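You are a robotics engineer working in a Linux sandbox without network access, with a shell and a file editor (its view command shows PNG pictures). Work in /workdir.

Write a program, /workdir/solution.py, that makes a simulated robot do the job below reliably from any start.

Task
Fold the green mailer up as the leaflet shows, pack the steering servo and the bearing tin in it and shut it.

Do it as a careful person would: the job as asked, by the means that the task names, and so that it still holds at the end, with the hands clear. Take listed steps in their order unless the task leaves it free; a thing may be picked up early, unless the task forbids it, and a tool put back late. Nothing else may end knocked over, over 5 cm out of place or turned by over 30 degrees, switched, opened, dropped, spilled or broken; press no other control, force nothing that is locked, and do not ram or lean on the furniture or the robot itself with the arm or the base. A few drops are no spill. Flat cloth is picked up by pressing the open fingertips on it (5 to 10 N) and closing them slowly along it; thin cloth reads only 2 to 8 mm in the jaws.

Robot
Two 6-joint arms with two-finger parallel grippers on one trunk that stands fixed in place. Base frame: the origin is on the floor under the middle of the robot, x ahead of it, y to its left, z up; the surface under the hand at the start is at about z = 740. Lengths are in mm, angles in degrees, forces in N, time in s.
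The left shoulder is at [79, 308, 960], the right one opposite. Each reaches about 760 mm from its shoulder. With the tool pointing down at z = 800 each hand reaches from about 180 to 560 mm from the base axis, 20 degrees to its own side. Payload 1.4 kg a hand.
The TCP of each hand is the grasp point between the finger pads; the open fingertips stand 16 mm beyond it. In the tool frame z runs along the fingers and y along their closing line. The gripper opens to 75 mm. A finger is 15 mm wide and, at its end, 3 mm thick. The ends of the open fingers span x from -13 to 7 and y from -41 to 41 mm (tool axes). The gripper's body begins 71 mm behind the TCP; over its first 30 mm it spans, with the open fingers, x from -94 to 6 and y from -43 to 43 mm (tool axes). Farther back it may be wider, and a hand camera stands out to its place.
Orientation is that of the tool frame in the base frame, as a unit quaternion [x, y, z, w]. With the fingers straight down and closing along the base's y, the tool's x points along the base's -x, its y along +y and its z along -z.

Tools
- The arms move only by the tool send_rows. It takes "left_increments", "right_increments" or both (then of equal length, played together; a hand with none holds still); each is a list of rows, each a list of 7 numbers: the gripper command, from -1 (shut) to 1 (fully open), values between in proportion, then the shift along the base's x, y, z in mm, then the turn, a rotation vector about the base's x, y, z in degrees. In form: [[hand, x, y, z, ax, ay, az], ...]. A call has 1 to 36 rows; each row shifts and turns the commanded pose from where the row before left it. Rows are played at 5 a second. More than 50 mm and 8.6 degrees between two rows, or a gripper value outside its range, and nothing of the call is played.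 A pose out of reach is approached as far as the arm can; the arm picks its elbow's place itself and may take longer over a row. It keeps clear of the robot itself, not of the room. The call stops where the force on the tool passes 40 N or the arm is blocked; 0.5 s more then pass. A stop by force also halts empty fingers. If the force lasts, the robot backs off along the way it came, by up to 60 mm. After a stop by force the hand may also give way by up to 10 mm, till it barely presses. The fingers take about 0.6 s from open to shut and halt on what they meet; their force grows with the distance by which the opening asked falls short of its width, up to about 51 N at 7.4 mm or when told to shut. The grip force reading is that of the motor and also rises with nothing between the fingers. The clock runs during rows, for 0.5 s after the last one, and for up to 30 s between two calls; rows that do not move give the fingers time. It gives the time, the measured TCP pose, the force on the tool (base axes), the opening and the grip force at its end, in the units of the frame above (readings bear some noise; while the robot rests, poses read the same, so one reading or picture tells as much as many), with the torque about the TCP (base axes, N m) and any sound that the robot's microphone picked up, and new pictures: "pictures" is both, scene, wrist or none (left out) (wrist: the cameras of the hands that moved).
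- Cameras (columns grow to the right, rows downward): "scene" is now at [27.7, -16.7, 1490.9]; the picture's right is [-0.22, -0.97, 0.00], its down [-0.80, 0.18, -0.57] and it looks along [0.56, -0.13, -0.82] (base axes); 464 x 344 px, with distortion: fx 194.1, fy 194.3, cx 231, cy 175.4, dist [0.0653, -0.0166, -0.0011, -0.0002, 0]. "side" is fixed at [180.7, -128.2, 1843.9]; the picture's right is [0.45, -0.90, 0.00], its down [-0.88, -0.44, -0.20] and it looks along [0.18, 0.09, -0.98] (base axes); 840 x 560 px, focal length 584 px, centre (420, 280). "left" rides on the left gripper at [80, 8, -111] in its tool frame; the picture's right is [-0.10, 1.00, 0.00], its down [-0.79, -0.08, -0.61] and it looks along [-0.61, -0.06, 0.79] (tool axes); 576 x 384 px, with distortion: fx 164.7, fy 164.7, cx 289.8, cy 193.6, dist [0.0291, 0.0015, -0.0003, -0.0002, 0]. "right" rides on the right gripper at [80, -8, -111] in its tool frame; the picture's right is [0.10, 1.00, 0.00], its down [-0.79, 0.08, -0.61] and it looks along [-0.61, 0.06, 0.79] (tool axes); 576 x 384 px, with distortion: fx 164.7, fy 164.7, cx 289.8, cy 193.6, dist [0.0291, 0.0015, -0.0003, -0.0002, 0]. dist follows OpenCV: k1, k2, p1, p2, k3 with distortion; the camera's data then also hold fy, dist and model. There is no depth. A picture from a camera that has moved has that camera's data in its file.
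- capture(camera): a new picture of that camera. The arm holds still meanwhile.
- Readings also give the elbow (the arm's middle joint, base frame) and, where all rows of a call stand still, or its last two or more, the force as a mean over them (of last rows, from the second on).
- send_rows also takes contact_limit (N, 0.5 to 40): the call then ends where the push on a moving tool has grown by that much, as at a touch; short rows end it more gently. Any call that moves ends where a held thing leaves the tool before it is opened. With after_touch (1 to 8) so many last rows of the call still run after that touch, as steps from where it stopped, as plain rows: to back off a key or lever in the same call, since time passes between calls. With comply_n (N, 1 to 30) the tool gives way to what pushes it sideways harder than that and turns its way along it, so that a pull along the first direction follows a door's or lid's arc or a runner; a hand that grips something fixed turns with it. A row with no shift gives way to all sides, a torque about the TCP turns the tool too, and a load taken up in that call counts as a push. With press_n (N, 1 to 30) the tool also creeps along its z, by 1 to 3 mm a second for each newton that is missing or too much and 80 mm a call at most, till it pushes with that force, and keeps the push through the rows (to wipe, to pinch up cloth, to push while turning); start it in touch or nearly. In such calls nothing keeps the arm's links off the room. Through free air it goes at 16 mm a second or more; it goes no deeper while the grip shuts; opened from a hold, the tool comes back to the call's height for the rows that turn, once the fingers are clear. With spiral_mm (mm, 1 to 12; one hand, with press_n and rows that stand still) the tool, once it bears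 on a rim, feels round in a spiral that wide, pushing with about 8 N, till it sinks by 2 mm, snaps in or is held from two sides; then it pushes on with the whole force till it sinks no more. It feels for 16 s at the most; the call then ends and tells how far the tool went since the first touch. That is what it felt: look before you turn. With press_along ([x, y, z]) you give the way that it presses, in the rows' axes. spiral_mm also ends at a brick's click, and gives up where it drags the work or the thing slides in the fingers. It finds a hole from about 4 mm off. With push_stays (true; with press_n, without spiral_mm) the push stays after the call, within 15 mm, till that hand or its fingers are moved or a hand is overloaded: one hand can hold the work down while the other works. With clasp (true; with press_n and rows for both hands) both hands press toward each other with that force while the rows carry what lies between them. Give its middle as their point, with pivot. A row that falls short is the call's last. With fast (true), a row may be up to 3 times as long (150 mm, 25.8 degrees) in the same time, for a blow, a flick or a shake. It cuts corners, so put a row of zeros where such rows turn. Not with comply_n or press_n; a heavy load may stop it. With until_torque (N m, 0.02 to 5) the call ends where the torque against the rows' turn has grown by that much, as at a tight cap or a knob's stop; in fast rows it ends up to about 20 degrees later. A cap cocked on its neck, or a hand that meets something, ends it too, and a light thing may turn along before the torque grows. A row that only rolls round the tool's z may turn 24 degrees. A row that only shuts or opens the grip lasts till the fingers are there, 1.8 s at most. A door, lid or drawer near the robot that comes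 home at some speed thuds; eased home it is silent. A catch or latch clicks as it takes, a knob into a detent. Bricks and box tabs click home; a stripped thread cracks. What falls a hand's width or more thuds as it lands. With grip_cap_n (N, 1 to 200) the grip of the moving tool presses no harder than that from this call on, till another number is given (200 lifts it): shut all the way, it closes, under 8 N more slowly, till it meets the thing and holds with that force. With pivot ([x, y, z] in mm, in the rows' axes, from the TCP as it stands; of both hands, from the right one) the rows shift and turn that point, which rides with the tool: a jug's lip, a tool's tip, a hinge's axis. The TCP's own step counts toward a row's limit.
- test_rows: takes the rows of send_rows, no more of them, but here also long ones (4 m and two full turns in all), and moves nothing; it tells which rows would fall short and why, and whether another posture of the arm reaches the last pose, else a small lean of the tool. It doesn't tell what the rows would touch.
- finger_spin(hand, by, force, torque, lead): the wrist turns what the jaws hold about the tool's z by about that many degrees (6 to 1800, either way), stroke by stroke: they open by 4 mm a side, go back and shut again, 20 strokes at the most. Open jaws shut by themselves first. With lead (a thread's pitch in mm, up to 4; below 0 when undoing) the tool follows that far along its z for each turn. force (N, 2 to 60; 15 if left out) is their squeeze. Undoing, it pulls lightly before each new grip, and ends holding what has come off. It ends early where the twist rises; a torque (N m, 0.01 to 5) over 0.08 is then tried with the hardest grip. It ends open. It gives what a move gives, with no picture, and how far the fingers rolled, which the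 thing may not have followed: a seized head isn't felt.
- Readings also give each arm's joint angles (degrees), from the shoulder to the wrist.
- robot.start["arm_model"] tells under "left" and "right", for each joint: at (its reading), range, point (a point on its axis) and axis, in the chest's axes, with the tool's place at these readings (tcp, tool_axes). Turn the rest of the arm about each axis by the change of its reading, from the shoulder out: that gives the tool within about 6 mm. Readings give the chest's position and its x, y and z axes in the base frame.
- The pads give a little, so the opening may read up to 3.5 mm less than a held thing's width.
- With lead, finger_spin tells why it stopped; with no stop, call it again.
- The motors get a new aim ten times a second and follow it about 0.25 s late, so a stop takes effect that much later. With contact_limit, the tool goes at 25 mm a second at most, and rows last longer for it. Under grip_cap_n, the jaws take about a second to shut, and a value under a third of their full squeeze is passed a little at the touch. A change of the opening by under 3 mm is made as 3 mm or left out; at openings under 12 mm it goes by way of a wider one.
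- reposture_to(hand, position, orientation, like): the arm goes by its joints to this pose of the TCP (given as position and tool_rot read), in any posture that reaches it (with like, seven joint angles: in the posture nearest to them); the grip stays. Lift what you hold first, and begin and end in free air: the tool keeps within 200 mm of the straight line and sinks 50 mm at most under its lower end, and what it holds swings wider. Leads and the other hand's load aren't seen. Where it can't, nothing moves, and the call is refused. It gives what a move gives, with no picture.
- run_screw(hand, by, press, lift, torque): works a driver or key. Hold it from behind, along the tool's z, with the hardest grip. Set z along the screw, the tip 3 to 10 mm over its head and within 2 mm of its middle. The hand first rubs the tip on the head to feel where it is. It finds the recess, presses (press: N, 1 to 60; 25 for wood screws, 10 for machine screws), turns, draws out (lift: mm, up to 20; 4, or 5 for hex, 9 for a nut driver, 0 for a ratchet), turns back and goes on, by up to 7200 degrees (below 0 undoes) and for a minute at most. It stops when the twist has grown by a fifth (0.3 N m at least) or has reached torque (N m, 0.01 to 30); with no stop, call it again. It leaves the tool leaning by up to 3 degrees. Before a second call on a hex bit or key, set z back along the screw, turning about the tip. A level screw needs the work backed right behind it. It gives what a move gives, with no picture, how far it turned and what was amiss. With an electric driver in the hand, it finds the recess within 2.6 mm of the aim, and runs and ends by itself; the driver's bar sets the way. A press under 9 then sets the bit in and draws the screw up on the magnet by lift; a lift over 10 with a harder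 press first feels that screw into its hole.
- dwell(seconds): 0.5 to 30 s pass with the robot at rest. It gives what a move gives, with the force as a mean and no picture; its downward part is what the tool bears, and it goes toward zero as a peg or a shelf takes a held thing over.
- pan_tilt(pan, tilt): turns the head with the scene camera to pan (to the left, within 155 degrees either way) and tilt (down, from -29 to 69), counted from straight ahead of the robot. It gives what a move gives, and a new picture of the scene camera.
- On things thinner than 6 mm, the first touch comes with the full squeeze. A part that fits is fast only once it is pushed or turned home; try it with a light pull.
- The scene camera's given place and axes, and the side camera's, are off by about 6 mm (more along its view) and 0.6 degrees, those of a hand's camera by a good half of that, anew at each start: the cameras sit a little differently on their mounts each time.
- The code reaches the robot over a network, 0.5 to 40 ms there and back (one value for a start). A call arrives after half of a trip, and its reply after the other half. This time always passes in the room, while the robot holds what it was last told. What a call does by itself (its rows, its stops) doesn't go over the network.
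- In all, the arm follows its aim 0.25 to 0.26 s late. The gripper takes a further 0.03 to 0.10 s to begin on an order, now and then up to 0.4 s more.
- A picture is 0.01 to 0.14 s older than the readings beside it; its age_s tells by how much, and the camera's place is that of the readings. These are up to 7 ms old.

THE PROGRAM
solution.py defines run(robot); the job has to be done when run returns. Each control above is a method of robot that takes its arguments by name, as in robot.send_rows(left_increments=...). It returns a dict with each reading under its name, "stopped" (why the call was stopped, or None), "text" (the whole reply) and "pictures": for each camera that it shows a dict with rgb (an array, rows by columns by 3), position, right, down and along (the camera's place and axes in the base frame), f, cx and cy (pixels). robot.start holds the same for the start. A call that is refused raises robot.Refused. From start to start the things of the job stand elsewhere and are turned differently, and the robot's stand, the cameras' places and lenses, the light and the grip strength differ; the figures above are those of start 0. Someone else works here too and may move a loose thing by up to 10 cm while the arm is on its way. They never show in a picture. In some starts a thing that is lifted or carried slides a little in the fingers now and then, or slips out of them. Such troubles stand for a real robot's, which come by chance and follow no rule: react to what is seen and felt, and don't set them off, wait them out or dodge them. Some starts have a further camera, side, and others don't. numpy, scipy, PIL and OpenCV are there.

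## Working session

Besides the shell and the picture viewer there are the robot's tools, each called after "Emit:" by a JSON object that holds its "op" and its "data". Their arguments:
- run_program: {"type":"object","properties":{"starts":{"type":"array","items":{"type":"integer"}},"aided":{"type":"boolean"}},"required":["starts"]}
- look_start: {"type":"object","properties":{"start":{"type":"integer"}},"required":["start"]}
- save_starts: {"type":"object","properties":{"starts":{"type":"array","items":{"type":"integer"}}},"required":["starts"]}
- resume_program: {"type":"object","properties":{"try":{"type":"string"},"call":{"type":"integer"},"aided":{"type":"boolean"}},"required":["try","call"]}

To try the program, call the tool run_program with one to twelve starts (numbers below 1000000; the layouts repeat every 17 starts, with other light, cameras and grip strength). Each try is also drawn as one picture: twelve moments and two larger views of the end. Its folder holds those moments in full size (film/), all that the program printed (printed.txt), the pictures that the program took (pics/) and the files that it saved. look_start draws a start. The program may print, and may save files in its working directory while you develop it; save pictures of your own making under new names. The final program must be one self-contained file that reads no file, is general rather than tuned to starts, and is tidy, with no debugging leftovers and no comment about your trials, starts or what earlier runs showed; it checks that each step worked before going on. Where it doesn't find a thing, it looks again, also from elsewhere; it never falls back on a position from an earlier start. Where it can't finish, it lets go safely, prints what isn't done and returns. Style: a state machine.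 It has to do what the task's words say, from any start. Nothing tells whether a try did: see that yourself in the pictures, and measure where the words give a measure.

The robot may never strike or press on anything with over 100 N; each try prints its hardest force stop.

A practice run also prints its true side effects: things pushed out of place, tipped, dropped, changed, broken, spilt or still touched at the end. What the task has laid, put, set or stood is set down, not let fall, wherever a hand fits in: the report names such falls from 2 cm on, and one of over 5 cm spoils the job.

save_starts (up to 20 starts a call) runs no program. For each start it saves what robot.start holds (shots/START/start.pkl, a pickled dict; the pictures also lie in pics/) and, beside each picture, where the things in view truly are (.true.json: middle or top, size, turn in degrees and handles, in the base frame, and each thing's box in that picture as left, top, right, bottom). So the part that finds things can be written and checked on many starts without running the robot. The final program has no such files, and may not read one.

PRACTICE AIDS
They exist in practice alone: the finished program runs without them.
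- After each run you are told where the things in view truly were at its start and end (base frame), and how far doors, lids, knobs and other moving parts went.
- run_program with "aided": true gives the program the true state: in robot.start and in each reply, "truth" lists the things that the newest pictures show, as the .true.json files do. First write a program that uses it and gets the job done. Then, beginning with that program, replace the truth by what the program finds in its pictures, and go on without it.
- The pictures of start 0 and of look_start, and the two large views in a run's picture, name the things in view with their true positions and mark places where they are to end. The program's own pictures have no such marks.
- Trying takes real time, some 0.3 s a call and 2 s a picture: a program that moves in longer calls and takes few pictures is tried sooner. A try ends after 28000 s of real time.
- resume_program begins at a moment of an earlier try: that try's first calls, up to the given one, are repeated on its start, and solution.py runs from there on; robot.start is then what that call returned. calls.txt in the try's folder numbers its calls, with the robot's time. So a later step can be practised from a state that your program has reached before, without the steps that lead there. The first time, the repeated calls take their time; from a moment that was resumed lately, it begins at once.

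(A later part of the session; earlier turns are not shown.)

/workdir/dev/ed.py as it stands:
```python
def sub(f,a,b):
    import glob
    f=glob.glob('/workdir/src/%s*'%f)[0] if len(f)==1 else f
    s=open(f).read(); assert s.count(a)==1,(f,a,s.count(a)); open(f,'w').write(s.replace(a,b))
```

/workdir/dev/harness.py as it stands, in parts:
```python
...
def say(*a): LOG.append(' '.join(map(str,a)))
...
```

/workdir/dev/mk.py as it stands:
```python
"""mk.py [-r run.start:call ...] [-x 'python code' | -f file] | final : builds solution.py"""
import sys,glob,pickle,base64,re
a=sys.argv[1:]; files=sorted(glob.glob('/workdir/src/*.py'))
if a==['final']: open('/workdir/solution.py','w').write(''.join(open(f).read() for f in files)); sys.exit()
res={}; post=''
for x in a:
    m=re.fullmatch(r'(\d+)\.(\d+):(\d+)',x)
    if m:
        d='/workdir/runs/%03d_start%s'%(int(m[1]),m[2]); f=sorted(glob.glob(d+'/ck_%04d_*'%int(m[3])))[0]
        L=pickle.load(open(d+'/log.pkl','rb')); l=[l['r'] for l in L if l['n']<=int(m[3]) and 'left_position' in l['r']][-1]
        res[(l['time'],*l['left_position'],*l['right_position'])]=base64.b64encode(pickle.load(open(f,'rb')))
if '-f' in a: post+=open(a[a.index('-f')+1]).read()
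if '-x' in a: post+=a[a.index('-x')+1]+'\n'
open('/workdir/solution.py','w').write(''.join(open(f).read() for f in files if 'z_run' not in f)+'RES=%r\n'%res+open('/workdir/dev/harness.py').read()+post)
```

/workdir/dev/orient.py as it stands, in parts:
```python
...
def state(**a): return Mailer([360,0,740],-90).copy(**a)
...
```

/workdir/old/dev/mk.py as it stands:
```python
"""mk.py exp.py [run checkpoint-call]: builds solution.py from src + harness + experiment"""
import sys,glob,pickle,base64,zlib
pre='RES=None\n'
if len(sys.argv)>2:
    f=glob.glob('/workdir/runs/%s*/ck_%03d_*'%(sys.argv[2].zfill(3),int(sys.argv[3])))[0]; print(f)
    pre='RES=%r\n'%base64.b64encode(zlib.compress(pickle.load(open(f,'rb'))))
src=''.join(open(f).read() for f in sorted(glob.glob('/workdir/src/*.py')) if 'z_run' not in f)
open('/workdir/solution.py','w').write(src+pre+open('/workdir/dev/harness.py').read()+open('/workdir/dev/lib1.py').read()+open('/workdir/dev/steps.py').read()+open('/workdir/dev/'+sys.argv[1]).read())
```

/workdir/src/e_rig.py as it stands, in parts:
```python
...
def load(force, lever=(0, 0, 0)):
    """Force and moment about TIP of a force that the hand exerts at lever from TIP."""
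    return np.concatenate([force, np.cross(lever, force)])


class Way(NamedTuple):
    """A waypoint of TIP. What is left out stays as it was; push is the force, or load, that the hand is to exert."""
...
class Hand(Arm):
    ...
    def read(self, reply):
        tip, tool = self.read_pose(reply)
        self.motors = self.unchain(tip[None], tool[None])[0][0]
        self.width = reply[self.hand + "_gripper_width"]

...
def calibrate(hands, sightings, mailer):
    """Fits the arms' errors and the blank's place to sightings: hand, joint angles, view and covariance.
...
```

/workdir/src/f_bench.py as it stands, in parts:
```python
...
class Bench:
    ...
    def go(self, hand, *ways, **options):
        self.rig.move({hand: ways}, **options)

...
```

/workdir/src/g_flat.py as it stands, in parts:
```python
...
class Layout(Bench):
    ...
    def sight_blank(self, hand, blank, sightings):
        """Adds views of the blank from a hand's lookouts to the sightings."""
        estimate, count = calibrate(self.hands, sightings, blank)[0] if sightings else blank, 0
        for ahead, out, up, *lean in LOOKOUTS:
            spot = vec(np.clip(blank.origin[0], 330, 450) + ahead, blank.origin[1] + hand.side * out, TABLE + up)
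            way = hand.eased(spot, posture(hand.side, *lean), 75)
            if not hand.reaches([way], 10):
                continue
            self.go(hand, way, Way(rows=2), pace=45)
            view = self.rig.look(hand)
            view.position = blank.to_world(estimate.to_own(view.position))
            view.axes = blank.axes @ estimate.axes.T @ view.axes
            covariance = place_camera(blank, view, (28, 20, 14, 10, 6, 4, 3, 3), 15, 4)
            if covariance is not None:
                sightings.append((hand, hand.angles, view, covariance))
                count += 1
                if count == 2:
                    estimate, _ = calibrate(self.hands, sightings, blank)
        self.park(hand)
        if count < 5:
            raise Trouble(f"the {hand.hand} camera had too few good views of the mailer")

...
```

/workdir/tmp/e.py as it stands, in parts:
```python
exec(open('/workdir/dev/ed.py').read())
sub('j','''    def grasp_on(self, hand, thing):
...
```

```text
start 4012: the program ran to its end; ended at 1136 s after 513 calls; force stops 0; side effects: none; picture: runs/109_start4012/film.png
truly, at the start (base frame, mm): green mailer middle [383.0, -140.0, 741.0], turned -120.0 degrees; steering servo middle [473.0, 240.0, 750.0], turned -125.0 degrees; green mailer inside top [386.0, -142.0, 743.0], turned -120.0 degrees; bearing tin middle [466.0, -376.0, 748.0], turned -86.0 degrees; green mailer left front ear middle [367.0, -3.0, 741.0], turned to -0.0 degrees (shut 90.0, open 0.0); green mailer front wall middle [310.0, -98.0, 741.0], turned to 0.0 degrees (shut 90.0, open 0.0); green mailer left outer wall middle [443.0, -35.0, 741.0], turned to -0.0 degrees (shut 90.0, open 0.0); green mailer left wall top middle [459.0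, -7.0, 741.0], turned to 0.0 degrees (shut 90.0, open 0.0); green mailer left inner wall middle [475.0, 21.0, 741.0], turned to 0.0 degrees (shut 90.0, open 0.0); green mailer right inner wall middle [290.0, -301.0, 741.0], turned to 0.0 degrees (shut 90.0, open 0.0); green mailer right front ear middle [256.0, -195.0, 741.0], turned to -0.0 degrees (shut 90.0, open 0.0); green mailer right wall top middle [306.0, -273.0, 741.0], turned to 0.0 degrees (shut 90.0, open 0.0); green mailer left back ear middle [509.0, -84.0, 741.0], turned to 0.0 degrees (shut 90.0, open 0.0); green mailer right back ear middle [399.0, -277.0, 741.0], turned to 0.0 degrees (shut 90.0, open 0.0); green mailer right outer wall middle [323.0, -244.0, 741.0], turned to -0.0 degrees (shut 90.0, open 0.0); green mailer right lid wing middle [476.0, -310.0, 741.0], turned to 0.0 degrees (shut 90.0, open 0.0)
truly, at the end (base frame, mm): green mailer middle [391.0, 14.0, 741.0], turned -104.0 degrees; green mailer inside top [394.0, 13.0, 743.0], turned -104.0 degrees; bearing tin middle [385.0, -14.0, 751.0], turned -163.0 degrees; green mailer left front ear middle [382.0, 106.0, 770.0], turned to 89.5 degrees (shut 90.0, open 0.0); green mailer left wall top middle [412.0, 99.0, 801.0], turned to 83.9 degrees (shut 90.0, open 0.0); green mailer right wall top middle [370.0, -72.0, 801.0], turned to 82.0 degrees (shut 90.0, open 0.0); green mailer left outer wall middle [412.0, 102.0, 771.0], turned to 89.6 degrees (shut 90.0, open 0.0); green mailer right outer wall middle [369.0, -75.0, 771.0], turned to 89.6 degrees (shut 90.0, open 0.0); green mailer right front ear middle [340.0, -64.0, 770.0], turned to 89.5 degrees (shut 90.0, open 0.0); green mailer left inner wall middle [411.0,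 95.0, 772.0], turned to 95.4 degrees (shut 90.0, open 0.0); green mailer right inner wall middle [370.0, -68.0, 772.0], turned to 97.3 degrees (shut 90.0, open 0.0); green mailer left lid wing middle [410.0, 89.0, 777.0], turned to 95.1 degrees (shut 90.0, open 0.0); green mailer right back ear middle [398.0, -79.0, 769.0], turned to 89.5 degrees (shut 90.0, open 0.0); green mailer right lid wing middle [373.0, -62.0, 777.0], turned to 95.1 degrees (shut 90.0, open 0.0); green mailer left back ear middle [440.0, 91.0, 769.0], turned to 89.5 degrees (shut 90.0, open 0.0)
truly, parts that move: green mailer left front ear turns from 90 (shut) to 0 (open) degrees: -0 at the start, -18.3 to 144.8 on the way, 89.5 at the end; green mailer front wall turns from 90 (shut) to 0 (open) degrees: 0 at the start, 0 to 142.9 on the way, 89.3 at the end; green mailer left outer wall turns from 90 (shut) to 0 (open) degrees: -0 at the start, -0 to 90.4 on the way, 89.6 at the end; green mailer left wall top turns from 90 (shut) to 0 (open) degrees: 0 at the start, -0.1 to 98.7 on the way, 83.9 at the end; green mailer left inner wall turns from 90 (shut) to 0 (open) degrees: 0 at the start, -0.1 to 110.4 on the way, 95.4 at the end; green mailer right inner wall turns from 90 (shut) to 0 (open) degrees: 0 at the start, -0.5 to 111.1 on the way, 97.3 at the end; green mailer right front ear turns from 90 (shut) to 0 (open) degrees: -0 at the start, -18.3 to 143.6 on the way, 89.5 at the end; green mailer right wall top turns from 90 (shut) to 0 (open) degrees: 0 at the start, -5.3 to 89 on the way, 82 at the end
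513 END done

start 4013: the program ran to its end; ended at 1147 s after 534 calls; force stops 0; side effects: none; picture: runs/109_start4013/film.png
truly, at the start (base frame, mm): green mailer middle [347.0, -81.0, 741.0], turned -75.0 degrees; steering servo middle [400.0, 230.0, 750.0], turned -81.0 degrees; green mailer inside top [351.0, -80.0, 743.0], turned -75.0 degrees; bearing tin middle [402.0, -412.0, 748.0], turned -112.0 degrees; green mailer right front ear middle [296.0, -209.0, 741.0], turned to -0.0 degrees (shut 90.0, open 0.0); green mailer right outer wall middle [377.0, -197.0, 741.0], turned to -0.0 degrees (shut 90.0, open 0.0); green mailer right wall top middle [386.0, -229.0, 741.0], turned to 0.0 degrees (shut 90.0, open 0.0); green mailer right inner wall middle [394.0, -260.0, 741.0], turned to 0.0 degrees (shut 90.0, open 0.0); green mailer left front ear middle [240.0, 6.0, 741.0], turned to -0.0 degrees (shut 90.0, open 0.0); green mailer left outer wall middle [317.0, 36.0, 741.0], turned to -0.0 degrees (shut 90.0, open 0.0); green mailer front wall middle [267.0, -102.0, 741.0], turned to 0.0 degrees (shut 90.0, open 0.0); green mailer left wall top middle [309.0, 68.0, 741.0], turned to 0.0 degrees (shut 90.0, open 0.0); green mailer right back ear middle [455.0, -168.0, 741.0], turned to 0.0 degrees (shut 90.0, open 0.0); green mailer left inner wall middle [301.0, 99.0, 741.0], turned to 0.0 degrees (shut 90.0, open 0.0); green mailer left back ear middle [399.0, 47.0, 741.0], turned to 0.0 degrees (shut 90.0, open 0.0); green mailer back wall middle [428.0, -60.0, 741.0], turned to -0.0 degrees (shut 90.0, open 0.0)
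truly, at the end (base frame, mm): green mailer middle [385.0, 6.0, 741.0], turned -101.0 degrees; steering servo middle [403.0, 33.0, 753.0], turned -8.0 degrees; green mailer inside top [389.0, 6.0, 743.0], turned -101.0 degrees; bearing tin middle [382.0, -21.0, 751.0], turned -124.0 degrees; green mailer left front ear middle [372.0, 98.0, 770.0], turned to 89.5 degrees (shut 90.0, open 0.0); green mailer left wall top middle [402.0, 92.0, 801.0], turned to 82.9 degrees (shut 90.0, open 0.0); green mailer right wall top middle [368.0, -80.0, 801.0], turned to 82.9 degrees (shut 90.0, open 0.0); green mailer left outer wall middle [403.0, 96.0, 771.0], turned to 89.6 degrees (shut 90.0, open 0.0); green mailer right outer wall middle [367.0, -83.0, 771.0], turned to 89.6 degrees (shut 90.0, open 0.0); green mailer right front ear middle [338.0, -74.0, 770.0], turned to 89.5 degrees (shut 90.0, open 0.0); green mailer left inner wall middle [401.0, 89.0, 772.0], turned to 96.3 degrees (shut 90.0, open 0.0); green mailer left lid wing middle [401.0, 83.0, 777.0], turned to 93.5 degrees (shut 90.0, open 0.0); green mailer right inner wall middle [368.0, -76.0, 772.0], turned to 96.4 degrees (shut 90.0, open 0.0); green mailer right lid wing middle [370.0, -70.0, 777.0], turned to 93.8 degrees (shut 90.0, open 0.0); green mailer left back ear middle [431.0, 87.0, 769.0], turned to 89.5 degrees (shut 90.0, open 0.0)
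truly, parts that move: green mailer right front ear turns from 90 (shut) to 0 (open) degrees: -0 at the start, -19.9 to 141 on the way, 89.5 at the end; green mailer right outer wall turns from 90 (shut) to 0 (open) degrees: -0 at the start, -0 to 90.4 on the way, 89.6 at the end; green mailer right wall top turns from 90 (shut) to 0 (open) degrees: 0 at the start, -0.1 to 93.3 on the way, 82.9 at the end; green mailer right inner wall turns from 90 (shut) to 0 (open) degrees: 0 at the start, -0.1 to 111.2 on the way, 96.4 at the end; green mailer left front ear turns from 90 (shut) to 0 (open) degrees: -0 at the start, -19.9 to 145.2 on the way, 89.5 at the end; green mailer left outer wall turns from 90 (shut) to 0 (open) degrees: -0 at the start, -0.4 to 90.4 on the way, 89.6 at the end; green mailer front wall turns from 90 (shut) to 0 (open) degrees: 0 at the start, 0 to 143.5 on the way, 89.2 at the end; green mailer left wall top turns from 90 (shut) to 0 (open) degrees: 0 at the start, -2.5 to 98.4 on the way, 82.9 at the end
534 END done

start 4014: the program ran to its end; ended at 1288 s after 593 calls; force stops 0; side effects: none; picture: runs/109_start4014/film.png
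truly, at the start (base frame, mm): green mailer middle [443.0, 142.0, 741.0], turned -102.0 degrees; steering servo middle [431.0, 402.0, 750.0], turned -120.0 degrees; green mailer inside top [447.0, 141.0, 743.0], turned -102.0 degrees; bearing tin middle [463.0, -229.0, 748.0], turned -66.0 degrees; green mailer right front ear middle [340.0, 50.0, 741.0], turned to -0.0 degrees (shut 90.0, open 0.0); green mailer right inner wall middle [405.0, -40.0, 741.0], turned to 0.0 degrees (shut 90.0, open 0.0); green mailer right wall top middle [411.0, -8.0, 741.0], turned to 0.0 degrees (shut 90.0, open 0.0); green mailer right outer wall middle [418.0, 24.0, 741.0], turned to -0.0 degrees (shut 90.0, open 0.0); green mailer front wall middle [361.0, 159.0, 741.0], turned to 0.0 degrees (shut 90.0, open 0.0); green mailer right back ear middle [500.0, 16.0, 741.0], turned to 0.0 degrees (shut 90.0, open 0.0); green mailer left front ear middle [385.0, 268.0, 741.0], turned to -0.0 degrees (shut 90.0, open 0.0); green mailer left inner wall middle [481.0, 324.0, 741.0], turned to 0.0 degrees (shut 90.0, open 0.0); green mailer back wall middle [525.0, 125.0, 741.0], turned to -0.0 degrees (shut 90.0, open 0.0); green mailer left wall top middle [474.0, 292.0, 741.0], turned to 0.0 degrees (shut 90.0, open 0.0); green mailer right lid wing middle [584.0, 9.0, 741.0], turned to 0.0 degrees (shut 90.0, open 0.0); green mailer left outer wall middle [467.0, 260.0, 741.0], turned to -0.0 degrees (shut 90.0, open 0.0)
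truly, at the end (base frame, mm): green mailer middle [394.0, 9.0, 741.0], turned -102.0 degrees; steering servo middle [400.0, 34.0, 753.0], turned 169.0 degrees; green mailer inside top [398.0, 9.0, 743.0], turned -102.0 degrees; bearing tin middle [390.0, -22.0, 751.0], turned -80.0 degrees; green mailer left front ear middle [382.0, 102.0, 770.0], turned to 89.5 degrees (shut 90.0, open 0.0); green mailer left wall top middle [412.0, 95.0, 801.0], turned to 83.2 degrees (shut 90.0, open 0.0); green mailer right wall top middle [376.0, -76.0, 801.0], turned to 78.9 degrees (shut 90.0, open 0.0); green mailer left outer wall middle [412.0, 99.0, 771.0], turned to 89.6 degrees (shut 90.0, open 0.0); green mailer right outer wall middle [375.0, -80.0, 771.0], turned to 89.6 degrees (shut 90.0, open 0.0); green mailer right front ear middle [346.0, -70.0, 770.0], turned to 89.5 degrees (shut 90.0, open 0.0); green mailer left inner wall middle [411.0, 92.0, 772.0], turned to 96.1 degrees (shut 90.0, open 0.0); green mailer left lid wing middle [410.0, 85.0, 777.0], turned to 95.5 degrees (shut 90.0, open 0.0); green mailer right inner wall middle [377.0, -73.0, 773.0], turned to 100.3 degrees (shut 90.0, open 0.0); green mailer right lid wing middle [379.0, -67.0, 777.0], turned to 92.8 degrees (shut 90.0, open 0.0); green mailer right back ear middle [405.0, -82.0, 769.0], turned to 89.5 degrees (shut 90.0, open 0.0); green mailer left back ear middle [441.0, 89.0, 769.0], turned to 89.5 degrees (shut 90.0, open 0.0)
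truly, parts that move: green mailer right front ear turns from 90 (shut) to 0 (open) degrees: -0 at the start, -20.6 to 141.7 on the way, 89.5 at the end; green mailer right inner wall turns from 90 (shut) to 0 (open) degrees: 0 at the start, -0.6 to 112.3 on the way, 100.3 at the end; green mailer right wall top turns from 90 (shut) to 0 (open) degrees: 0 at the start, -5.3 to 80.7 on the way, 78.9 at the end; green mailer right outer wall turns from 90 (shut) to 0 (open) degrees: -0 at the start, -0 to 90.4 on the way, 89.6 at the end; green mailer front wall turns from 90 (shut) to 0 (open) degrees: 0 at the start, 0 to 143.8 on the way, 89.2 at the end; green mailer right back ear turns from 90 (shut) to 0 (open) degrees: 0 at the start, -10.4 to 136.1 on the way, 89.5 at the end; green mailer left front ear turns from 90 (shut) to 0 (open) degrees: -0 at the start, -20.6 to 144.8 on the way, 89.5 at the end; green mailer left inner wall turns from 90 (shut) to 0 (open) degrees: 0 at the start, 0 to 110.4 on the way, 96.1 at the end
593 END done

start 4015: the program ran to its end; ended at 1137 s after 510 calls; force stops 0; side effects: none; picture: runs/109_start4015/film.png
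truly, at the start (base frame, mm): green mailer middle [306.0, 51.0, 741.0], turned -63.0 degrees; steering servo middle [428.0, 345.0, 750.0], turned -89.0 degrees; green mailer inside top [310.0, 53.0, 743.0], turned -63.0 degrees; bearing tin middle [385.0, -256.0, 748.0], turned -71.0 degrees; green mailer right front ear middle [285.0, -86.0, 741.0], turned to -0.0 degrees (shut 90.0, open 0.0); green mailer right outer wall middle [362.0, -56.0, 741.0], turned to -0.0 degrees (shut 90.0, open 0.0); green mailer right wall top middle [377.0, -85.0, 741.0], turned to 0.0 degrees (shut 90.0, open 0.0); green mailer right inner wall middle [392.0, -114.0, 741.0], turned to 0.0 degrees (shut 90.0, open 0.0); green mailer right back ear middle [430.0, -10.0, 741.0], turned to 0.0 degrees (shut 90.0, open 0.0); green mailer front wall middle [232.0, 12.0, 741.0], turned to 0.0 degrees (shut 90.0, open 0.0); green mailer back wall middle [380.0, 89.0, 741.0], turned to -0.0 degrees (shut 90.0, open 0.0); green mailer left wall top middle [235.0, 187.0, 741.0], turned to 0.0 degrees (shut 90.0, open 0.0); green mailer left outer wall middle [251.0, 158.0, 741.0], turned to -0.0 degrees (shut 90.0, open 0.0); green mailer left back ear middle [328.0, 187.0, 741.0], turned to 0.0 degrees (shut 90.0, open 0.0); green mailer left inner wall middle [221.0, 215.0, 741.0], turned to 0.0 degrees (shut 90.0, open 0.0); green mailer right lid wing middle [500.0, 38.0, 741.0], turned to 0.0 degrees (shut 90.0, open 0.0)
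truly, at the end (base frame, mm): green mailer middle [389.0, 15.0, 741.0], turned -103.0 degrees; steering servo middle [407.0, 37.0, 753.0], turned -10.0 degrees; bearing tin middle [384.0, -14.0, 751.0], turned -100.0 degrees; green mailer left front ear middle [378.0, 107.0, 770.0], turned to 89.5 degrees (shut 90.0, open 0.0); green mailer left wall top middle [408.0, 100.0, 801.0], turned to 85.0 degrees (shut 90.0, open 0.0); green mailer right wall top middle [370.0, -71.0, 801.0], turned to 83.1 degrees (shut 90.0, open 0.0); green mailer left outer wall middle [409.0, 104.0, 771.0], turned to 89.5 degrees (shut 90.0, open 0.0); green mailer left inner wall middle [407.0, 97.0, 772.0], turned to 94.3 degrees (shut 90.0, open 0.0); green mailer right outer wall middle [369.0, -74.0, 771.0], turned to 89.6 degrees (shut 90.0, open 0.0); green mailer left lid wing middle [406.0, 91.0, 777.0], turned to 94.5 degrees (shut 90.0, open 0.0); green mailer right inner wall middle [370.0, -67.0, 772.0], turned to 96.1 degrees (shut 90.0, open 0.0); green mailer left back ear middle [437.0, 94.0, 769.0], turned to 89.5 degrees (shut 90.0, open 0.0)
truly, parts that move: green mailer right front ear turns from 90 (shut) to 0 (open) degrees: -0 at the start, -14.7 to 142.3 on the way, 89.5 at the end; green mailer right outer wall turns from 90 (shut) to 0 (open) degrees: -0 at the start, -0 to 90.4 on the way, 89.6 at the end; green mailer right wall top turns from 90 (shut) to 0 (open) degrees: 0 at the start, -0.1 to 91 on the way, 83.1 at the end; green mailer right inner wall turns from 90 (shut) to 0 (open) degrees: 0 at the start, -0.1 to 111 on the way, 96.1 at the end; green mailer right back ear turns from 90 (shut) to 0 (open) degrees: 0 at the start, -11 to 138.8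 on the way, 89.5 at the end; green mailer front wall turns from 90 (shut) to 0 (open) degrees: 0 at the start, 0 to 141.9 on the way, 89.2 at the end; green mailer back wall turns from 90 (shut) to 0 (open) degrees: -0 at the start, -0 to 91.3 on the way, 91.2 at the end; green mailer left wall top turns from 90 (shut) to 0 (open) degrees: 0 at the start, -3.6 to 98.4 on the way, 85 at the end
510 END done

start 4016: the program ran to its end; ended at 1160 s after 530 calls; force stops 0; side effects: none; picture: runs/109_start4016/film.png
truly, at the start (base frame, mm): green mailer middle [408.0, -49.0, 741.0], turned -134.0 degrees; steering servo middle [515.0, 273.0, 750.0], turned -80.0 degrees; green mailer inside top [411.0, -52.0, 743.0], turned -134.0 degrees; bearing tin middle [532.0, -377.0, 748.0], turned -70.0 degrees; green mailer right lid wing middle [457.0, -237.0, 741.0], turned to 0.0 degrees (shut 90.0, open 0.0); green mailer right inner wall middle [279.0, -182.0, 741.0], turned to 0.0 degrees (shut 90.0, open 0.0); green mailer right back ear middle [390.0, -186.0, 741.0], turned to 0.0 degrees (shut 90.0, open 0.0); green mailer right wall top middle [302.0, -159.0, 741.0], turned to -0.0 degrees (shut 90.0, open 0.0)
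truly, at the end (base frame, mm): green mailer middle [392.0, 17.0, 741.0], turned -101.0 degrees; steering servo middle [404.0, 43.0, 753.0], turned -7.0 degrees; green mailer inside top [396.0, 17.0, 743.0], turned -101.0 degrees; bearing tin middle [390.0, -11.0, 751.0], turned -83.0 degrees; green mailer left front ear middle [379.0, 109.0, 770.0], turned to 89.5 degrees (shut 90.0, open 0.0); green mailer left wall top middle [409.0, 104.0, 801.0], turned to 84.1 degrees (shut 90.0, open 0.0); green mailer left outer wall middle [409.0, 107.0, 771.0], turned to 89.6 degrees (shut 90.0, open 0.0); green mailer left inner wall middle [408.0, 100.0, 772.0], turned to 95.2 degrees (shut 90.0, open 0.0); green mailer left lid wing middle [408.0, 94.0, 777.0], turned to 94.9 degrees (shut 90.0, open 0.0); green mailer right wall top middle [376.0, -69.0, 801.0], turned to 79.9 degrees (shut 90.0, open 0.0); green mailer right outer wall middle [376.0, -72.0, 771.0], turned to 89.6 degrees (shut 90.0, open 0.0); green mailer right front ear middle [346.0, -63.0, 770.0], turned to 89.5 degrees (shut 90.0, open 0.0); green mailer left back ear middle [438.0, 98.0, 769.0], turned to 89.5 degrees (shut 90.0, open 0.0); green mailer right inner wall middle [377.0, -65.0, 773.0], turned to 99.3 degrees (shut 90.0, open 0.0); green mailer right back ear middle [405.0, -74.0, 769.0], turned to 89.5 degrees (shut 90.0, open 0.0); green mailer right lid wing middle [379.0, -60.0, 777.0], turned to 93.5 degrees (shut 90.0, open 0.0)
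truly, parts that move: green mailer right lid wing turns from 90 (shut) to 0 (open) degrees: 0 at the start, 0 to 156.4 on the way, 93.5 at the end; green mailer right inner wall turns from 90 (shut) to 0 (open) degrees: 0 at the start, -0.5 to 112.1 on the way, 99.3 at the end; green mailer right back ear turns from 90 (shut) to 0 (open) degrees: 0 at the start, -10.4 to 138.7 on the way, 89.5 at the end; green mailer right wall top turns from 90 (shut) to 0 (open) degrees: -0 at the start, -3.9 to 87.6 on the way, 79.9 at the end; green mailer right outer wall turns from 90 (shut) to 0 (open) degrees: -0 at the start, -1.6 to 90.4 on the way, 89.6 at the end; green mailer right front ear turns from 90 (shut) to 0 (open) degrees: -0 at the start, -16.5 to 143.7 on the way, 89.5 at the end; green mailer front wall turns from 90 (shut) to 0 (open) degrees: 0 at the start, 0 to 142.3 on the way, 89.2 at the end; green mailer left front ear turns from 90 (shut) to 0 (open) degrees: -0 at the start, -16.5 to 144.1 on the way, 89.5 at the end
530 END done

start 4017: the program ran to its end; ended at 1159 s after 527 calls; force stops 0; side effects: none; picture: runs/109_start4017/film.png
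truly, at the start (base frame, mm): green mailer middle [265.0, 93.0, 741.0], turned -96.0 degrees; steering servo middle [334.0, 384.0, 750.0], turned -64.0 degrees; green mailer inside top [269.0, 93.0, 743.0], turned -96.0 degrees; bearing tin middle [353.0, -258.0, 748.0], turned -113.0 degrees; green mailer right outer wall middle [252.0, -26.0, 741.0], turned to -0.0 degrees (shut 90.0, open 0.0); green mailer right wall top middle [249.0, -59.0, 741.0], turned to 0.0 degrees (shut 90.0, open 0.0); green mailer right back ear middle [335.0, -26.0, 741.0], turned to 0.0 degrees (shut 90.0, open 0.0); green mailer right inner wall middle [245.0, -91.0, 741.0], turned to 0.0 degrees (shut 90.0, open 0.0); green mailer right front ear middle [171.0, -9.0, 741.0], turned to -0.0 degrees (shut 90.0, open 0.0); green mailer left back ear middle [358.0, 195.0, 741.0], turned to 0.0 degrees (shut 90.0, open 0.0); green mailer left outer wall middle [277.0, 213.0, 741.0], turned to -0.0 degrees (shut 90.0, open 0.0); green mailer left wall top middle [281.0, 246.0, 741.0], turned to 0.0 degrees (shut 90.0, open 0.0); green mailer left inner wall middle [284.0, 278.0, 741.0], turned to 0.0 degrees (shut 90.0, open 0.0); green mailer back wall middle [348.0, 85.0, 741.0], turned to -0.0 degrees (shut 90.0, open 0.0); green mailer right lid wing middle [419.0, -24.0, 741.0], turned to 0.0 degrees (shut 90.0, open 0.0); green mailer front wall middle [182.0, 102.0, 741.0], turned to 0.0 degrees (shut 90.0, open 0.0)
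truly, at the end (base frame, mm): green mailer middle [392.0, 14.0, 741.0], turned -102.0 degrees; steering servo middle [405.0, 41.0, 753.0], turned -8.0 degrees; bearing tin middle [393.0, -13.0, 751.0], turned -173.0 degrees; green mailer left front ear middle [380.0, 106.0, 770.0], turned to 89.5 degrees (shut 90.0, open 0.0); green mailer left wall top middle [410.0, 100.0, 801.0], turned to 84.8 degrees (shut 90.0, open 0.0); green mailer right wall top middle [374.0, -72.0, 801.0], turned to 79.7 degrees (shut 90.0, open 0.0); orange phase lead middle [603.0, -409.0, 750.0]; green mailer left outer wall middle [411.0, 103.0, 771.0], turned to 89.5 degrees (shut 90.0, open 0.0); blue phase lead middle [604.0, 467.0, 750.0]; green mailer left inner wall middle [409.0, 96.0, 772.0], turned to 94.5 degrees (shut 90.0, open 0.0); green mailer right outer wall middle [374.0, -75.0, 771.0], turned to 89.6 degrees (shut 90.0, open 0.0); green mailer right front ear middle [344.0, -65.0, 770.0], turned to 89.5 degrees (shut 90.0, open 0.0); green mailer left lid wing middle [409.0, 90.0, 777.0], turned to 95.3 degrees (shut 90.0, open 0.0); green mailer right inner wall middle [375.0, -68.0, 773.0], turned to 99.5 degrees (shut 90.0, open 0.0); yellow phase lead middle [603.0, 557.0, 750.0]; green mailer left back ear middle [439.0, 94.0, 769.0], turned to 89.5 degrees (shut 90.0, open 0.0)
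truly, parts that move: green mailer right outer wall turns from 90 (shut) to 0 (open) degrees: -0 at the start, -0.1 to 90.4 on the way, 89.6 at the end; green mailer right wall top turns from 90 (shut) to 0 (open) degrees: 0 at the start, -2.5 to 89.8 on the way, 79.7 at the end; green mailer right back ear turns from 90 (shut) to 0 (open) degrees: 0 at the start, -10.8 to 140.4 on the way, 89.5 at the end; green mailer right inner wall turns from 90 (shut) to 0 (open) degrees: 0 at the start, -0.9 to 112.6 on the way, 99.5 at the end; green mailer right front ear turns from 90 (shut) to 0 (open) degrees: -0 at the start, -18.8 to 141.6 on the way, 89.5 at the end; green mailer left back ear turns from 90 (shut) to 0 (open) degrees: 0 at the start, -0.9 to 141.9 on the way, 89.5 at the end; green mailer left outer wall turns from 90 (shut) to 0 (open) degrees: -0 at the start, -0 to 90.4 on the way, 89.5 at the end; green mailer left wall top turns from 90 (shut) to 0 (open) degrees: 0 at the start, -0.1 to 99.3 on the way, 84.8 at the end
527 END done
```

```bash
cd /workdir && python3 dev/sum.py 109; for d in runs/109_*; do grep -A1 " shut" $d/log.txt | sed -n 2p; done; cp -r src old/src_109
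```

```text
start4006 0:learn 
   !!40 learn: the views of the mailer don't agree
   40:recover 44:learn T200-715 86:clearS 104:clearB 122:slide 135:spin 154:spin 174:slide 185:cfront 199:spin 218:ffront 236:cback 252:raise_back 272:shift 286:fback [lid=13(-11) e(0,-2)] 305:shift 318:fearsR 345:fearsL 373:sideR 417:sideL 453:fwingR 472:fwingL 489:packS 511:packB 532:ctuck 551:shut 586:END done
start4007 0:learn T310-780 44:clearS 62:clearB 77:slide 89:spin 107:spin 126:spin 146:slide 158:cfront 174:slide 186:cfront 202:ffront 222:cback 236:raise_back 258:shift 272:fback [lid=15(-11) e(-1,1)] 289:shift 302:fearsR 328:fearsL 352:sideR 394:sideL 429:fwingR 447:fwingL 464:packS 487:packB 510:ctuck 528:shut 567:END done
start4008 0:learn T195-635 46:clearS 62:clearB 80:slide 91:slide 103:spin 120:slide 132:spin 150:spin 171:cfront 185:ffront 208:cback 225:raise_back 245:shift 259:fback [lid=13(-12) e(-0,-0)] 274:shift 288:fearsR 313:fearsL 334:sideR 373:sideL 408:fwingR 425:fwingL 442:packS 466:packB 487:ctuck 507:shut 542:END done
start4009 0:learn T185-575 46:clearS 69:clearB 85:spin 106:slide 119:slide 130:spin 152:cfront 168:ffront 187:cback 205:raise_back [wR=0(-8) e(-0,-1)] 226:shift 246:shift 259:fback [lid=17(-11) e(-0,-2)] 275:shift 288:fearsR 319:fearsL 347:sideR 385:sideL 422:fwingR 443:fwingL 463:packS 487:packB 510:ctuck 527:shut 561:END done
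start4010 0:learn T200-690 46:clearS 61:slide 73:spin 91:spin 112:spin 136:cfront 149:ffront 167:cback 183:raise_back 205:shift 221:fback [lid=15(-11) e(0,1)] 238:shift 254:fearsR 279:fearsL 304:sideR 348:sideL 390:fwingR 410:fwingL 427:packS 450:packB 473:ctuck 490:shut 523:END done
start4011 0:learn T185-585 46:clearS 61:clearB 76:slide 87:spin 108:slide 119:cfront 135:ffront 153:cback 170:raise_back 192:shift 211:shift 224:fback [lid=12(-11) e(-0,1)] 240:shift 252:fearsR 277:fearsL 299:sideR 341:sideL 376:fwingR 393:fwingL 410:packS 433:packB 455:ctuck 473:shut 510:END done
start4012 0:learn T200-715 46:clearS 64:clearB 78:slide 89:spin 108:spin 126:cfront 140:cfront 153:ffront 177:cback 195:raise_back 214:shift 232:fback [lid=12(-11) e(0,1)] 248:shift 264:fearsR 289:fearsL 311:sideR 349:sideL 383:fwingR 400:fwingL 417:packS 439:packB 460:ctuck 477:shut 513:END done
start4013 0:learn T190-665 46:clearS 64:slide 78:spin 102:spin 124:slide 135:cfront 151:ffront 172:cback 191:raise_back 215:shift 235:fback [lid=20(-12) e(-1,-1)] 250:shift 264:fearsR 294:fearsL 323:sideR 361:sideL 399:fwingR 420:fwingL 441:packS 463:packB 484:ctuck 500:shut 534:END done
start4014 0:learn 
   !!40 learn: the views of the mailer don't agree
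   40:recover 44:learn T205-710 88:clearS 106:clearB 121:slide 132:spin 149:spin 170:spin 191:slide 205:cfront 218:ffront 238:cback 256:raise_back 277:shift 292:fback [lid=12(-11) e(-2,-2)] 308:shift 322:fearsR 344:fearsL 372:sideR 413:sideL 451:fwingR 469:fwingL 488:packS 517:packB 542:ctuck 559:shut 593:END done
start4015 0:learn T190-635 46:clearS 62:clearB 79:slide 91:spin 109:spin 131:cfront 146:ffront 167:cback 183:raise_back 204:shift 224:fback [lid=19(-11) e(-1,-1)] 240:shift 256:fearsR 279:fearsL 304:sideR 342:sideL 381:fwingR 400:fwingL 417:packS 440:packB 464:ctuck 480:shut 510:END done
start4016 0:learn T245-745 46:clearS 62:clearB 80:slide 93:spin 115:spin 134:cfront 148:slide 160:ffront 180:cback 195:raise_back 219:shift 239:fback [lid=12(-11) e(-2,-1)] 255:shift 271:fearsR 293:fearsL 325:sideR 363:sideL 397:fwingR 414:fwingL 431:packS 454:packB 479:ctuck 496:shut 530:END done
start4017 0:learn T185-580 46:clearS 63:clearB 78:slide 91:spin 112:slide 123:cfront 139:ffront 159:cback 176:raise_back 195:shift 208:shift 224:fback [lid=12(-11) e(-0,-1)] 241:shift 257:fearsR 280:fearsL 305:sideR 349:sideL 390:fwingR 409:fwingL 428:packS 452:packB 475:ctuck 492:shut 527:END done
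     (387,20) -103 e(2,-1) -0.2  back=91(-2) lid=91(+1) tuck=88(+2)
     (395,21) -101 e(0,0) -0.0  back=91(-2) lid=91(+1) tuck=88(+2)
     (397,15) -102 e(1,0) -0.1  back=91(-2) lid=91(+1) tuck=88(+1)
     (400,16) -101 e(-0,-1) -0.5  back=91(-2) lid=91(+1) tuck=88(+2)
     (391,3) -100 e(0,0) -0.8  back=91(-2) lid=91(+0) tuck=88(+2)
     (399,16) -100 e(0,2) -0.3  back=91(-2) lid=91(+1) tuck=88(+2)
     (389,9) -104 e(1,1) -0.2  back=91(-2) lid=91(-2) tuck=88(-0)
     (386,9) -101 e(-1,1) -0.1  back=91(-2) lid=91(+1) tuck=88(+2) wL=94(-6)
     (395,12) -102 e(-1,0) -0.0  lid=91(+1) tuck=88(+2)
     (393,14) -103 e(-0,-1) -0.4  back=91(-2) lid=91(+0) tuck=88(+2)
     (390,18) -101 e(-0,1) 0.3  back=91(-2) lid=91(+0) tuck=88(+2)
     (397,12) -102 e(1,0) 0.1  back=91(-2) lid=91(+1) tuck=88(+2)
```

```bash
cd /workdir && python3 tmp/t8.py 109.4006 2>&1 | tail -25; grep -c "don't agree" runs/09*/log.txt runs/09*/printed.txt runs/08[3-9]*/printed.txt 2>/dev/null | grep -v ":0"
```

```text
the views of the mailer don't agree
miss 3.02 blank [436.6 125.1 740. ] [435.3 125.4 741.3] -69.9
l [ 20.  29.  84.  67.  89. -10.] [-0.2 -0.4  0.2] [-0.1 -0.  -0.2] sd [0.9 1.  0.7]
l [ 28.  31.  98.  37.  78. -40.] [ 1.  -0.3  1. ] [ 0.3  0.1 -0.1] sd [1.9 0.8 1.5]
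l [ -5.  17. 125.  36.  49. -94.] [-0.7  0.8 -0.2] [-0.1  0.1  0.2] sd [0.3 0.3 0.4]
l [-11.  45.  84.  59.  47. -14.] [ 0.9 -0.5 -0.8] [ 0.  -0.  -0.1] sd [0.4 0.4 0.5]
l [ 19.  22. 108.  49. 105.  39.] [-0.9  0.3  0.3] [-0.  -0.1  0.2] sd [0.6 0.7 0.7]
l [ 39.   9. 139.  -4. 107.   3.] [ 0.3  0.2 -0.6] [-0.  -0.1 -0.1] sd [0.4 0.8 0.6]
l [ 33.  27. 102.  42. 106. -78.] [ 1.1 -0.2  0.4] [-0.1  0.3 -0. ] sd [0.6 0.9 0.4]
l [ 17.  23. 113.  29.  80. -33.] [-0.2  0.1  0.1] [ 0.1 -0.1  0. ] sd [0.4 0.5 0.4]
r [46. 53. 43. 71. 90. 16.] [-1.5  0.1 -0.9] [-0.3  0.3  0. ] sd [0.7 1.  0.6]
r [ 51.  74.  17.  67.  84. -18.] [-1.3 -0.7 -2.4] [ 1.3 -1.1  0.2] sd [1.  1.1 0.5]
r [22. 51. 77. 39. 54. 28.] [ 4.1 -1.2  3.1] [-0.  -0.  -0.2] sd [0.5 0.5 0.6]
r [ 47.  54.  56.  75. 108.  68.] [-3.1 -1.1 -0.4] [-0.1  0.2 -0.1] sd [0.6 0.8 0.6]
r [ 62.  53.  71.  36. 123.  24.] [ 0.4  3.9 -0.2] [-0.3  0.2  0.2] sd [0.3 0.6 0.3]
r [ 54.  74.  19.  77. 114. -56.] [-2.2 -2.5  1.3] [ 1.8 -1.  -0.3] sd [0.7 0.8 0.6]
r [ 41.  27. 104.  18.  93. -79.] [ 1.6 -1.   6.6] [-1.5  1.4 -0.1] sd [0.6 0.5 0.8]
r [45. 57. 59. 54. 92. -5.] [-0.1 -1.1 -2.6] [-0.4  0.4 -0.1] sd [0.5 0.5 0.4]
left [ 0.  -0.3 -0.1  0.5  0.8  0.1 -0.6 -0.1  1.3  0.1 -1.2 -0.5 -0.2  0.   0.6 -0.8 -1.2  0.1 -1.4  0.2]
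right [  0.5  -0.1   7.9  -1.2  -0.3   0.4 -19.4   2.7   1.1   0.1   1.2  -4.8  -1.3   0.5   0.2   0.2  -3.5  -0.4  -2.4  -0. ]
runs/097_start3002/printed.txt:1
```

Emit:
{"op": "save_starts", "data": {"starts": [4014]}}

```text
shots/4014: start.pkl, pics/000_scene.true.json, pics/000_right.true.json, pics/000_left.true.json, pics/000_side.true.json
```

```bash
cd /workdir && python3 - <<'EOF'
import pickle,numpy as np
np.set_printoptions(precision=1,suppress=True,linewidth=170)
for s in ('4006','4014'):
  L=pickle.load(open('runs/109_start%s/log.pkl'%s,'rb')); O=pickle.load(open('runs/109_start%s/obs.pkl'%s,'rb'))
  C={o[1]:o for o in O if o[0]=='cmd' and o[2]=='right'}
  print(s, [k for k in L[22]['r']], [k for k in L[23]['r']][:5])
  for l in L:
    if 21<=l['n']<=39:
        r=l['r']
        if l['name']=='send_rows' and l['n'] in C:
            q=np.array(r['right_joint angles'])[[0,1,3,4,5,6]]; print(l['n'],l['rows'],r['time'],q,'q-cmd',q-C[l['n']][4],'head',C[l['n']][5])
EOF
```

```text
4006 ['stopped', 'taken', 'truth'] ['stopped', 'time', 'left_position', 'left_tool_rot', 'left_wrist_force']
21 15 36.6 [46.1 52.9 42.9 71.5 89.9 16.2] q-cmd [-0.2 -1.5  1.6 -1.1 -0.5 -0.3] head [ 1.  1. -1.  1.  1.  1.]
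23 9 39.3 [ 51.6  74.3  17.5  66.8  83.8 -17.6] q-cmd [-0.2 -2.2  2.4 -0.5  0.7  0.8] head [ 1.  1. -1.  1. -1. -1.]
25 9 42.2 [ 35.   30.4 109.6  17.9  65.  -47.2] q-cmd [0.3 1.  1.8 0.6 1.1 1. ] head [-1. -1.  1. -1. -1. -1.]
27 17 46.4 [21.5 50.9 76.8 39.1 54.5 28.1] q-cmd [ 0.2 -1.4  1.1 -0.6  1.  -0.6] head [-1.  1. -1.  1. -1.  1.]
29 11 49.3 [ 47.2  54.2  55.9  75.2 108.5  67.9] q-cmd [-0.1 -1.2  0.9 -0.3 -0.8 -0.6] head [ 1.  1. -1.  1.  1.  1.]
31 11 52.2 [ 61.7  52.7  70.8  35.5 123.1  24.2] q-cmd [-0.1  2.  -1.2  1.2 -0.7  0.9] head [ 1. -1.  1. -1.  1. -1.]
33 14 55.8 [ 54.1  75.1  17.8  77.4 114.1 -56.1] q-cmd [ 0.3 -1.2  0.1 -0.8 -0.5  0.8] head [-1.   1.  -1.   1.   0.3 -1. ]
35 9 58.3 [ 40.9  27.3 103.5  17.5  92.9 -78.8] q-cmd [0.  1.  2.  0.6 0.8 0.6] head [-1. -1.  1. -1. -1. -1.]
37 13 61.6 [44.8 56.8 58.8 54.  92.3 -4.7] q-cmd [ 0.4 -1.4  1.5 -0.8  0.6 -0.3] head [-1.  1. -1.  1. -1.  1.]
39 23 66.9 [-29.5   4.9 102.3  76.7  93.  -29.2] q-cmd [ 0.8  0.8 -0.5 -0.5 -0.6 -0.1] head [-1. -1.  1.  1.  1.  1.]
4014 ['stopped', 'taken', 'truth'] ['stopped', 'time', 'left_position', 'left_tool_rot', 'left_wrist_force']
21 15 37.4 [47.7 51.9 43.7 66.2 89.7 17.5] q-cmd [ 0.4 -1.1 -0.5 -0.9 -0.5  0. ] head [ 1.   1.  -1.   1.   1.   0.9]
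23 9 40.0 [ 52.3  73.6  22.4  60.8  84.1 -16.8] q-cmd [-0.3  0.2  0.1  1.5  0.8  0.9] head [ 1.  1. -1.  1. -1. -1.]
25 9 42.5 [ 37.8  26.5 111.6  11.   64.1 -44.2] q-cmd [-0.1  0.5  0.5  0.5  1.1  0.8] head [-1. -1.  1. -1. -1. -1.]
27 16 46.9 [23.9 50.  75.  36.  50.7 23.7] q-cmd [ 0.1 -0.8  0.5 -0.   1.  -1.3] head [-1.  1. -1.  1. -1.  1.]
29 10 49.7 [ 49.9  53.5  53.3  73.  103.2  63.4] q-cmd [-0.  -1.5  1.3 -0.9 -0.7 -1. ] head [ 1.  1. -1.  1.  1.  1.]
31 11 52.5 [ 64.1  58.8  55.2  44.5 119.4  19.9] q-cmd [ 0.  -1.3 -0.5  1.  -0.9  1.1] head [ 1.  1.  1. -1.  1. -1.]
33 14 56.0 [ 56.4  76.   17.2  73.6 110.6 -60.7] q-cmd [ 0.4 -0.4  1.1 -1.6  0.9  1. ] head [-1.  1. -1.  1. -1. -1.]
35 7 58.2 [ 44.4  27.6  93.9  19.5  91.1 -83.5] q-cmd [-0.  -1.1  1.4 -0.9  0.8  0.7] head [-1. -1.  1. -1. -1. -1.]
37 13 61.5 [47.  61.3 47.2 58.5 88.3 -9.9] q-cmd [ 0.2 -0.9  0.4 -0.3  0.7 -0.7] head [-1.  1. -1.  1. -1.  1.]
39 24 67.1 [-33.6   0.1  98.4  81.1  87.4 -40.5] q-cmd [ 0.1  0.8 -1.1 -0.6 -0.7 -0.9] head [-1. -1.  1.  1.  1.  1.]
```

```bash
cd /workdir && python3 - <<'EOF'
exec(open('/workdir/dev/ed.py').read())
sub('g','self.go(hand, way, Way(rows=2), pace=45)','self.go(hand, way, Way(rows=7), pace=45)')
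EOF
cat > tmp/y.py <<'EOF'
STOP=lambda job: job.state[0]!='learn'
_ag=agreeing
def agreeing(h,s,m):
    o=_ag(h,s,m); say('views',len(s),'kept',len(o),'miss all %.2f kept %.2f'%(calibrate(h,s,m)[1],calibrate(h,o,m)[1])); return o
EOF
python3 dev/mk.py -f tmp/y.py
```

```text
(no output)
```

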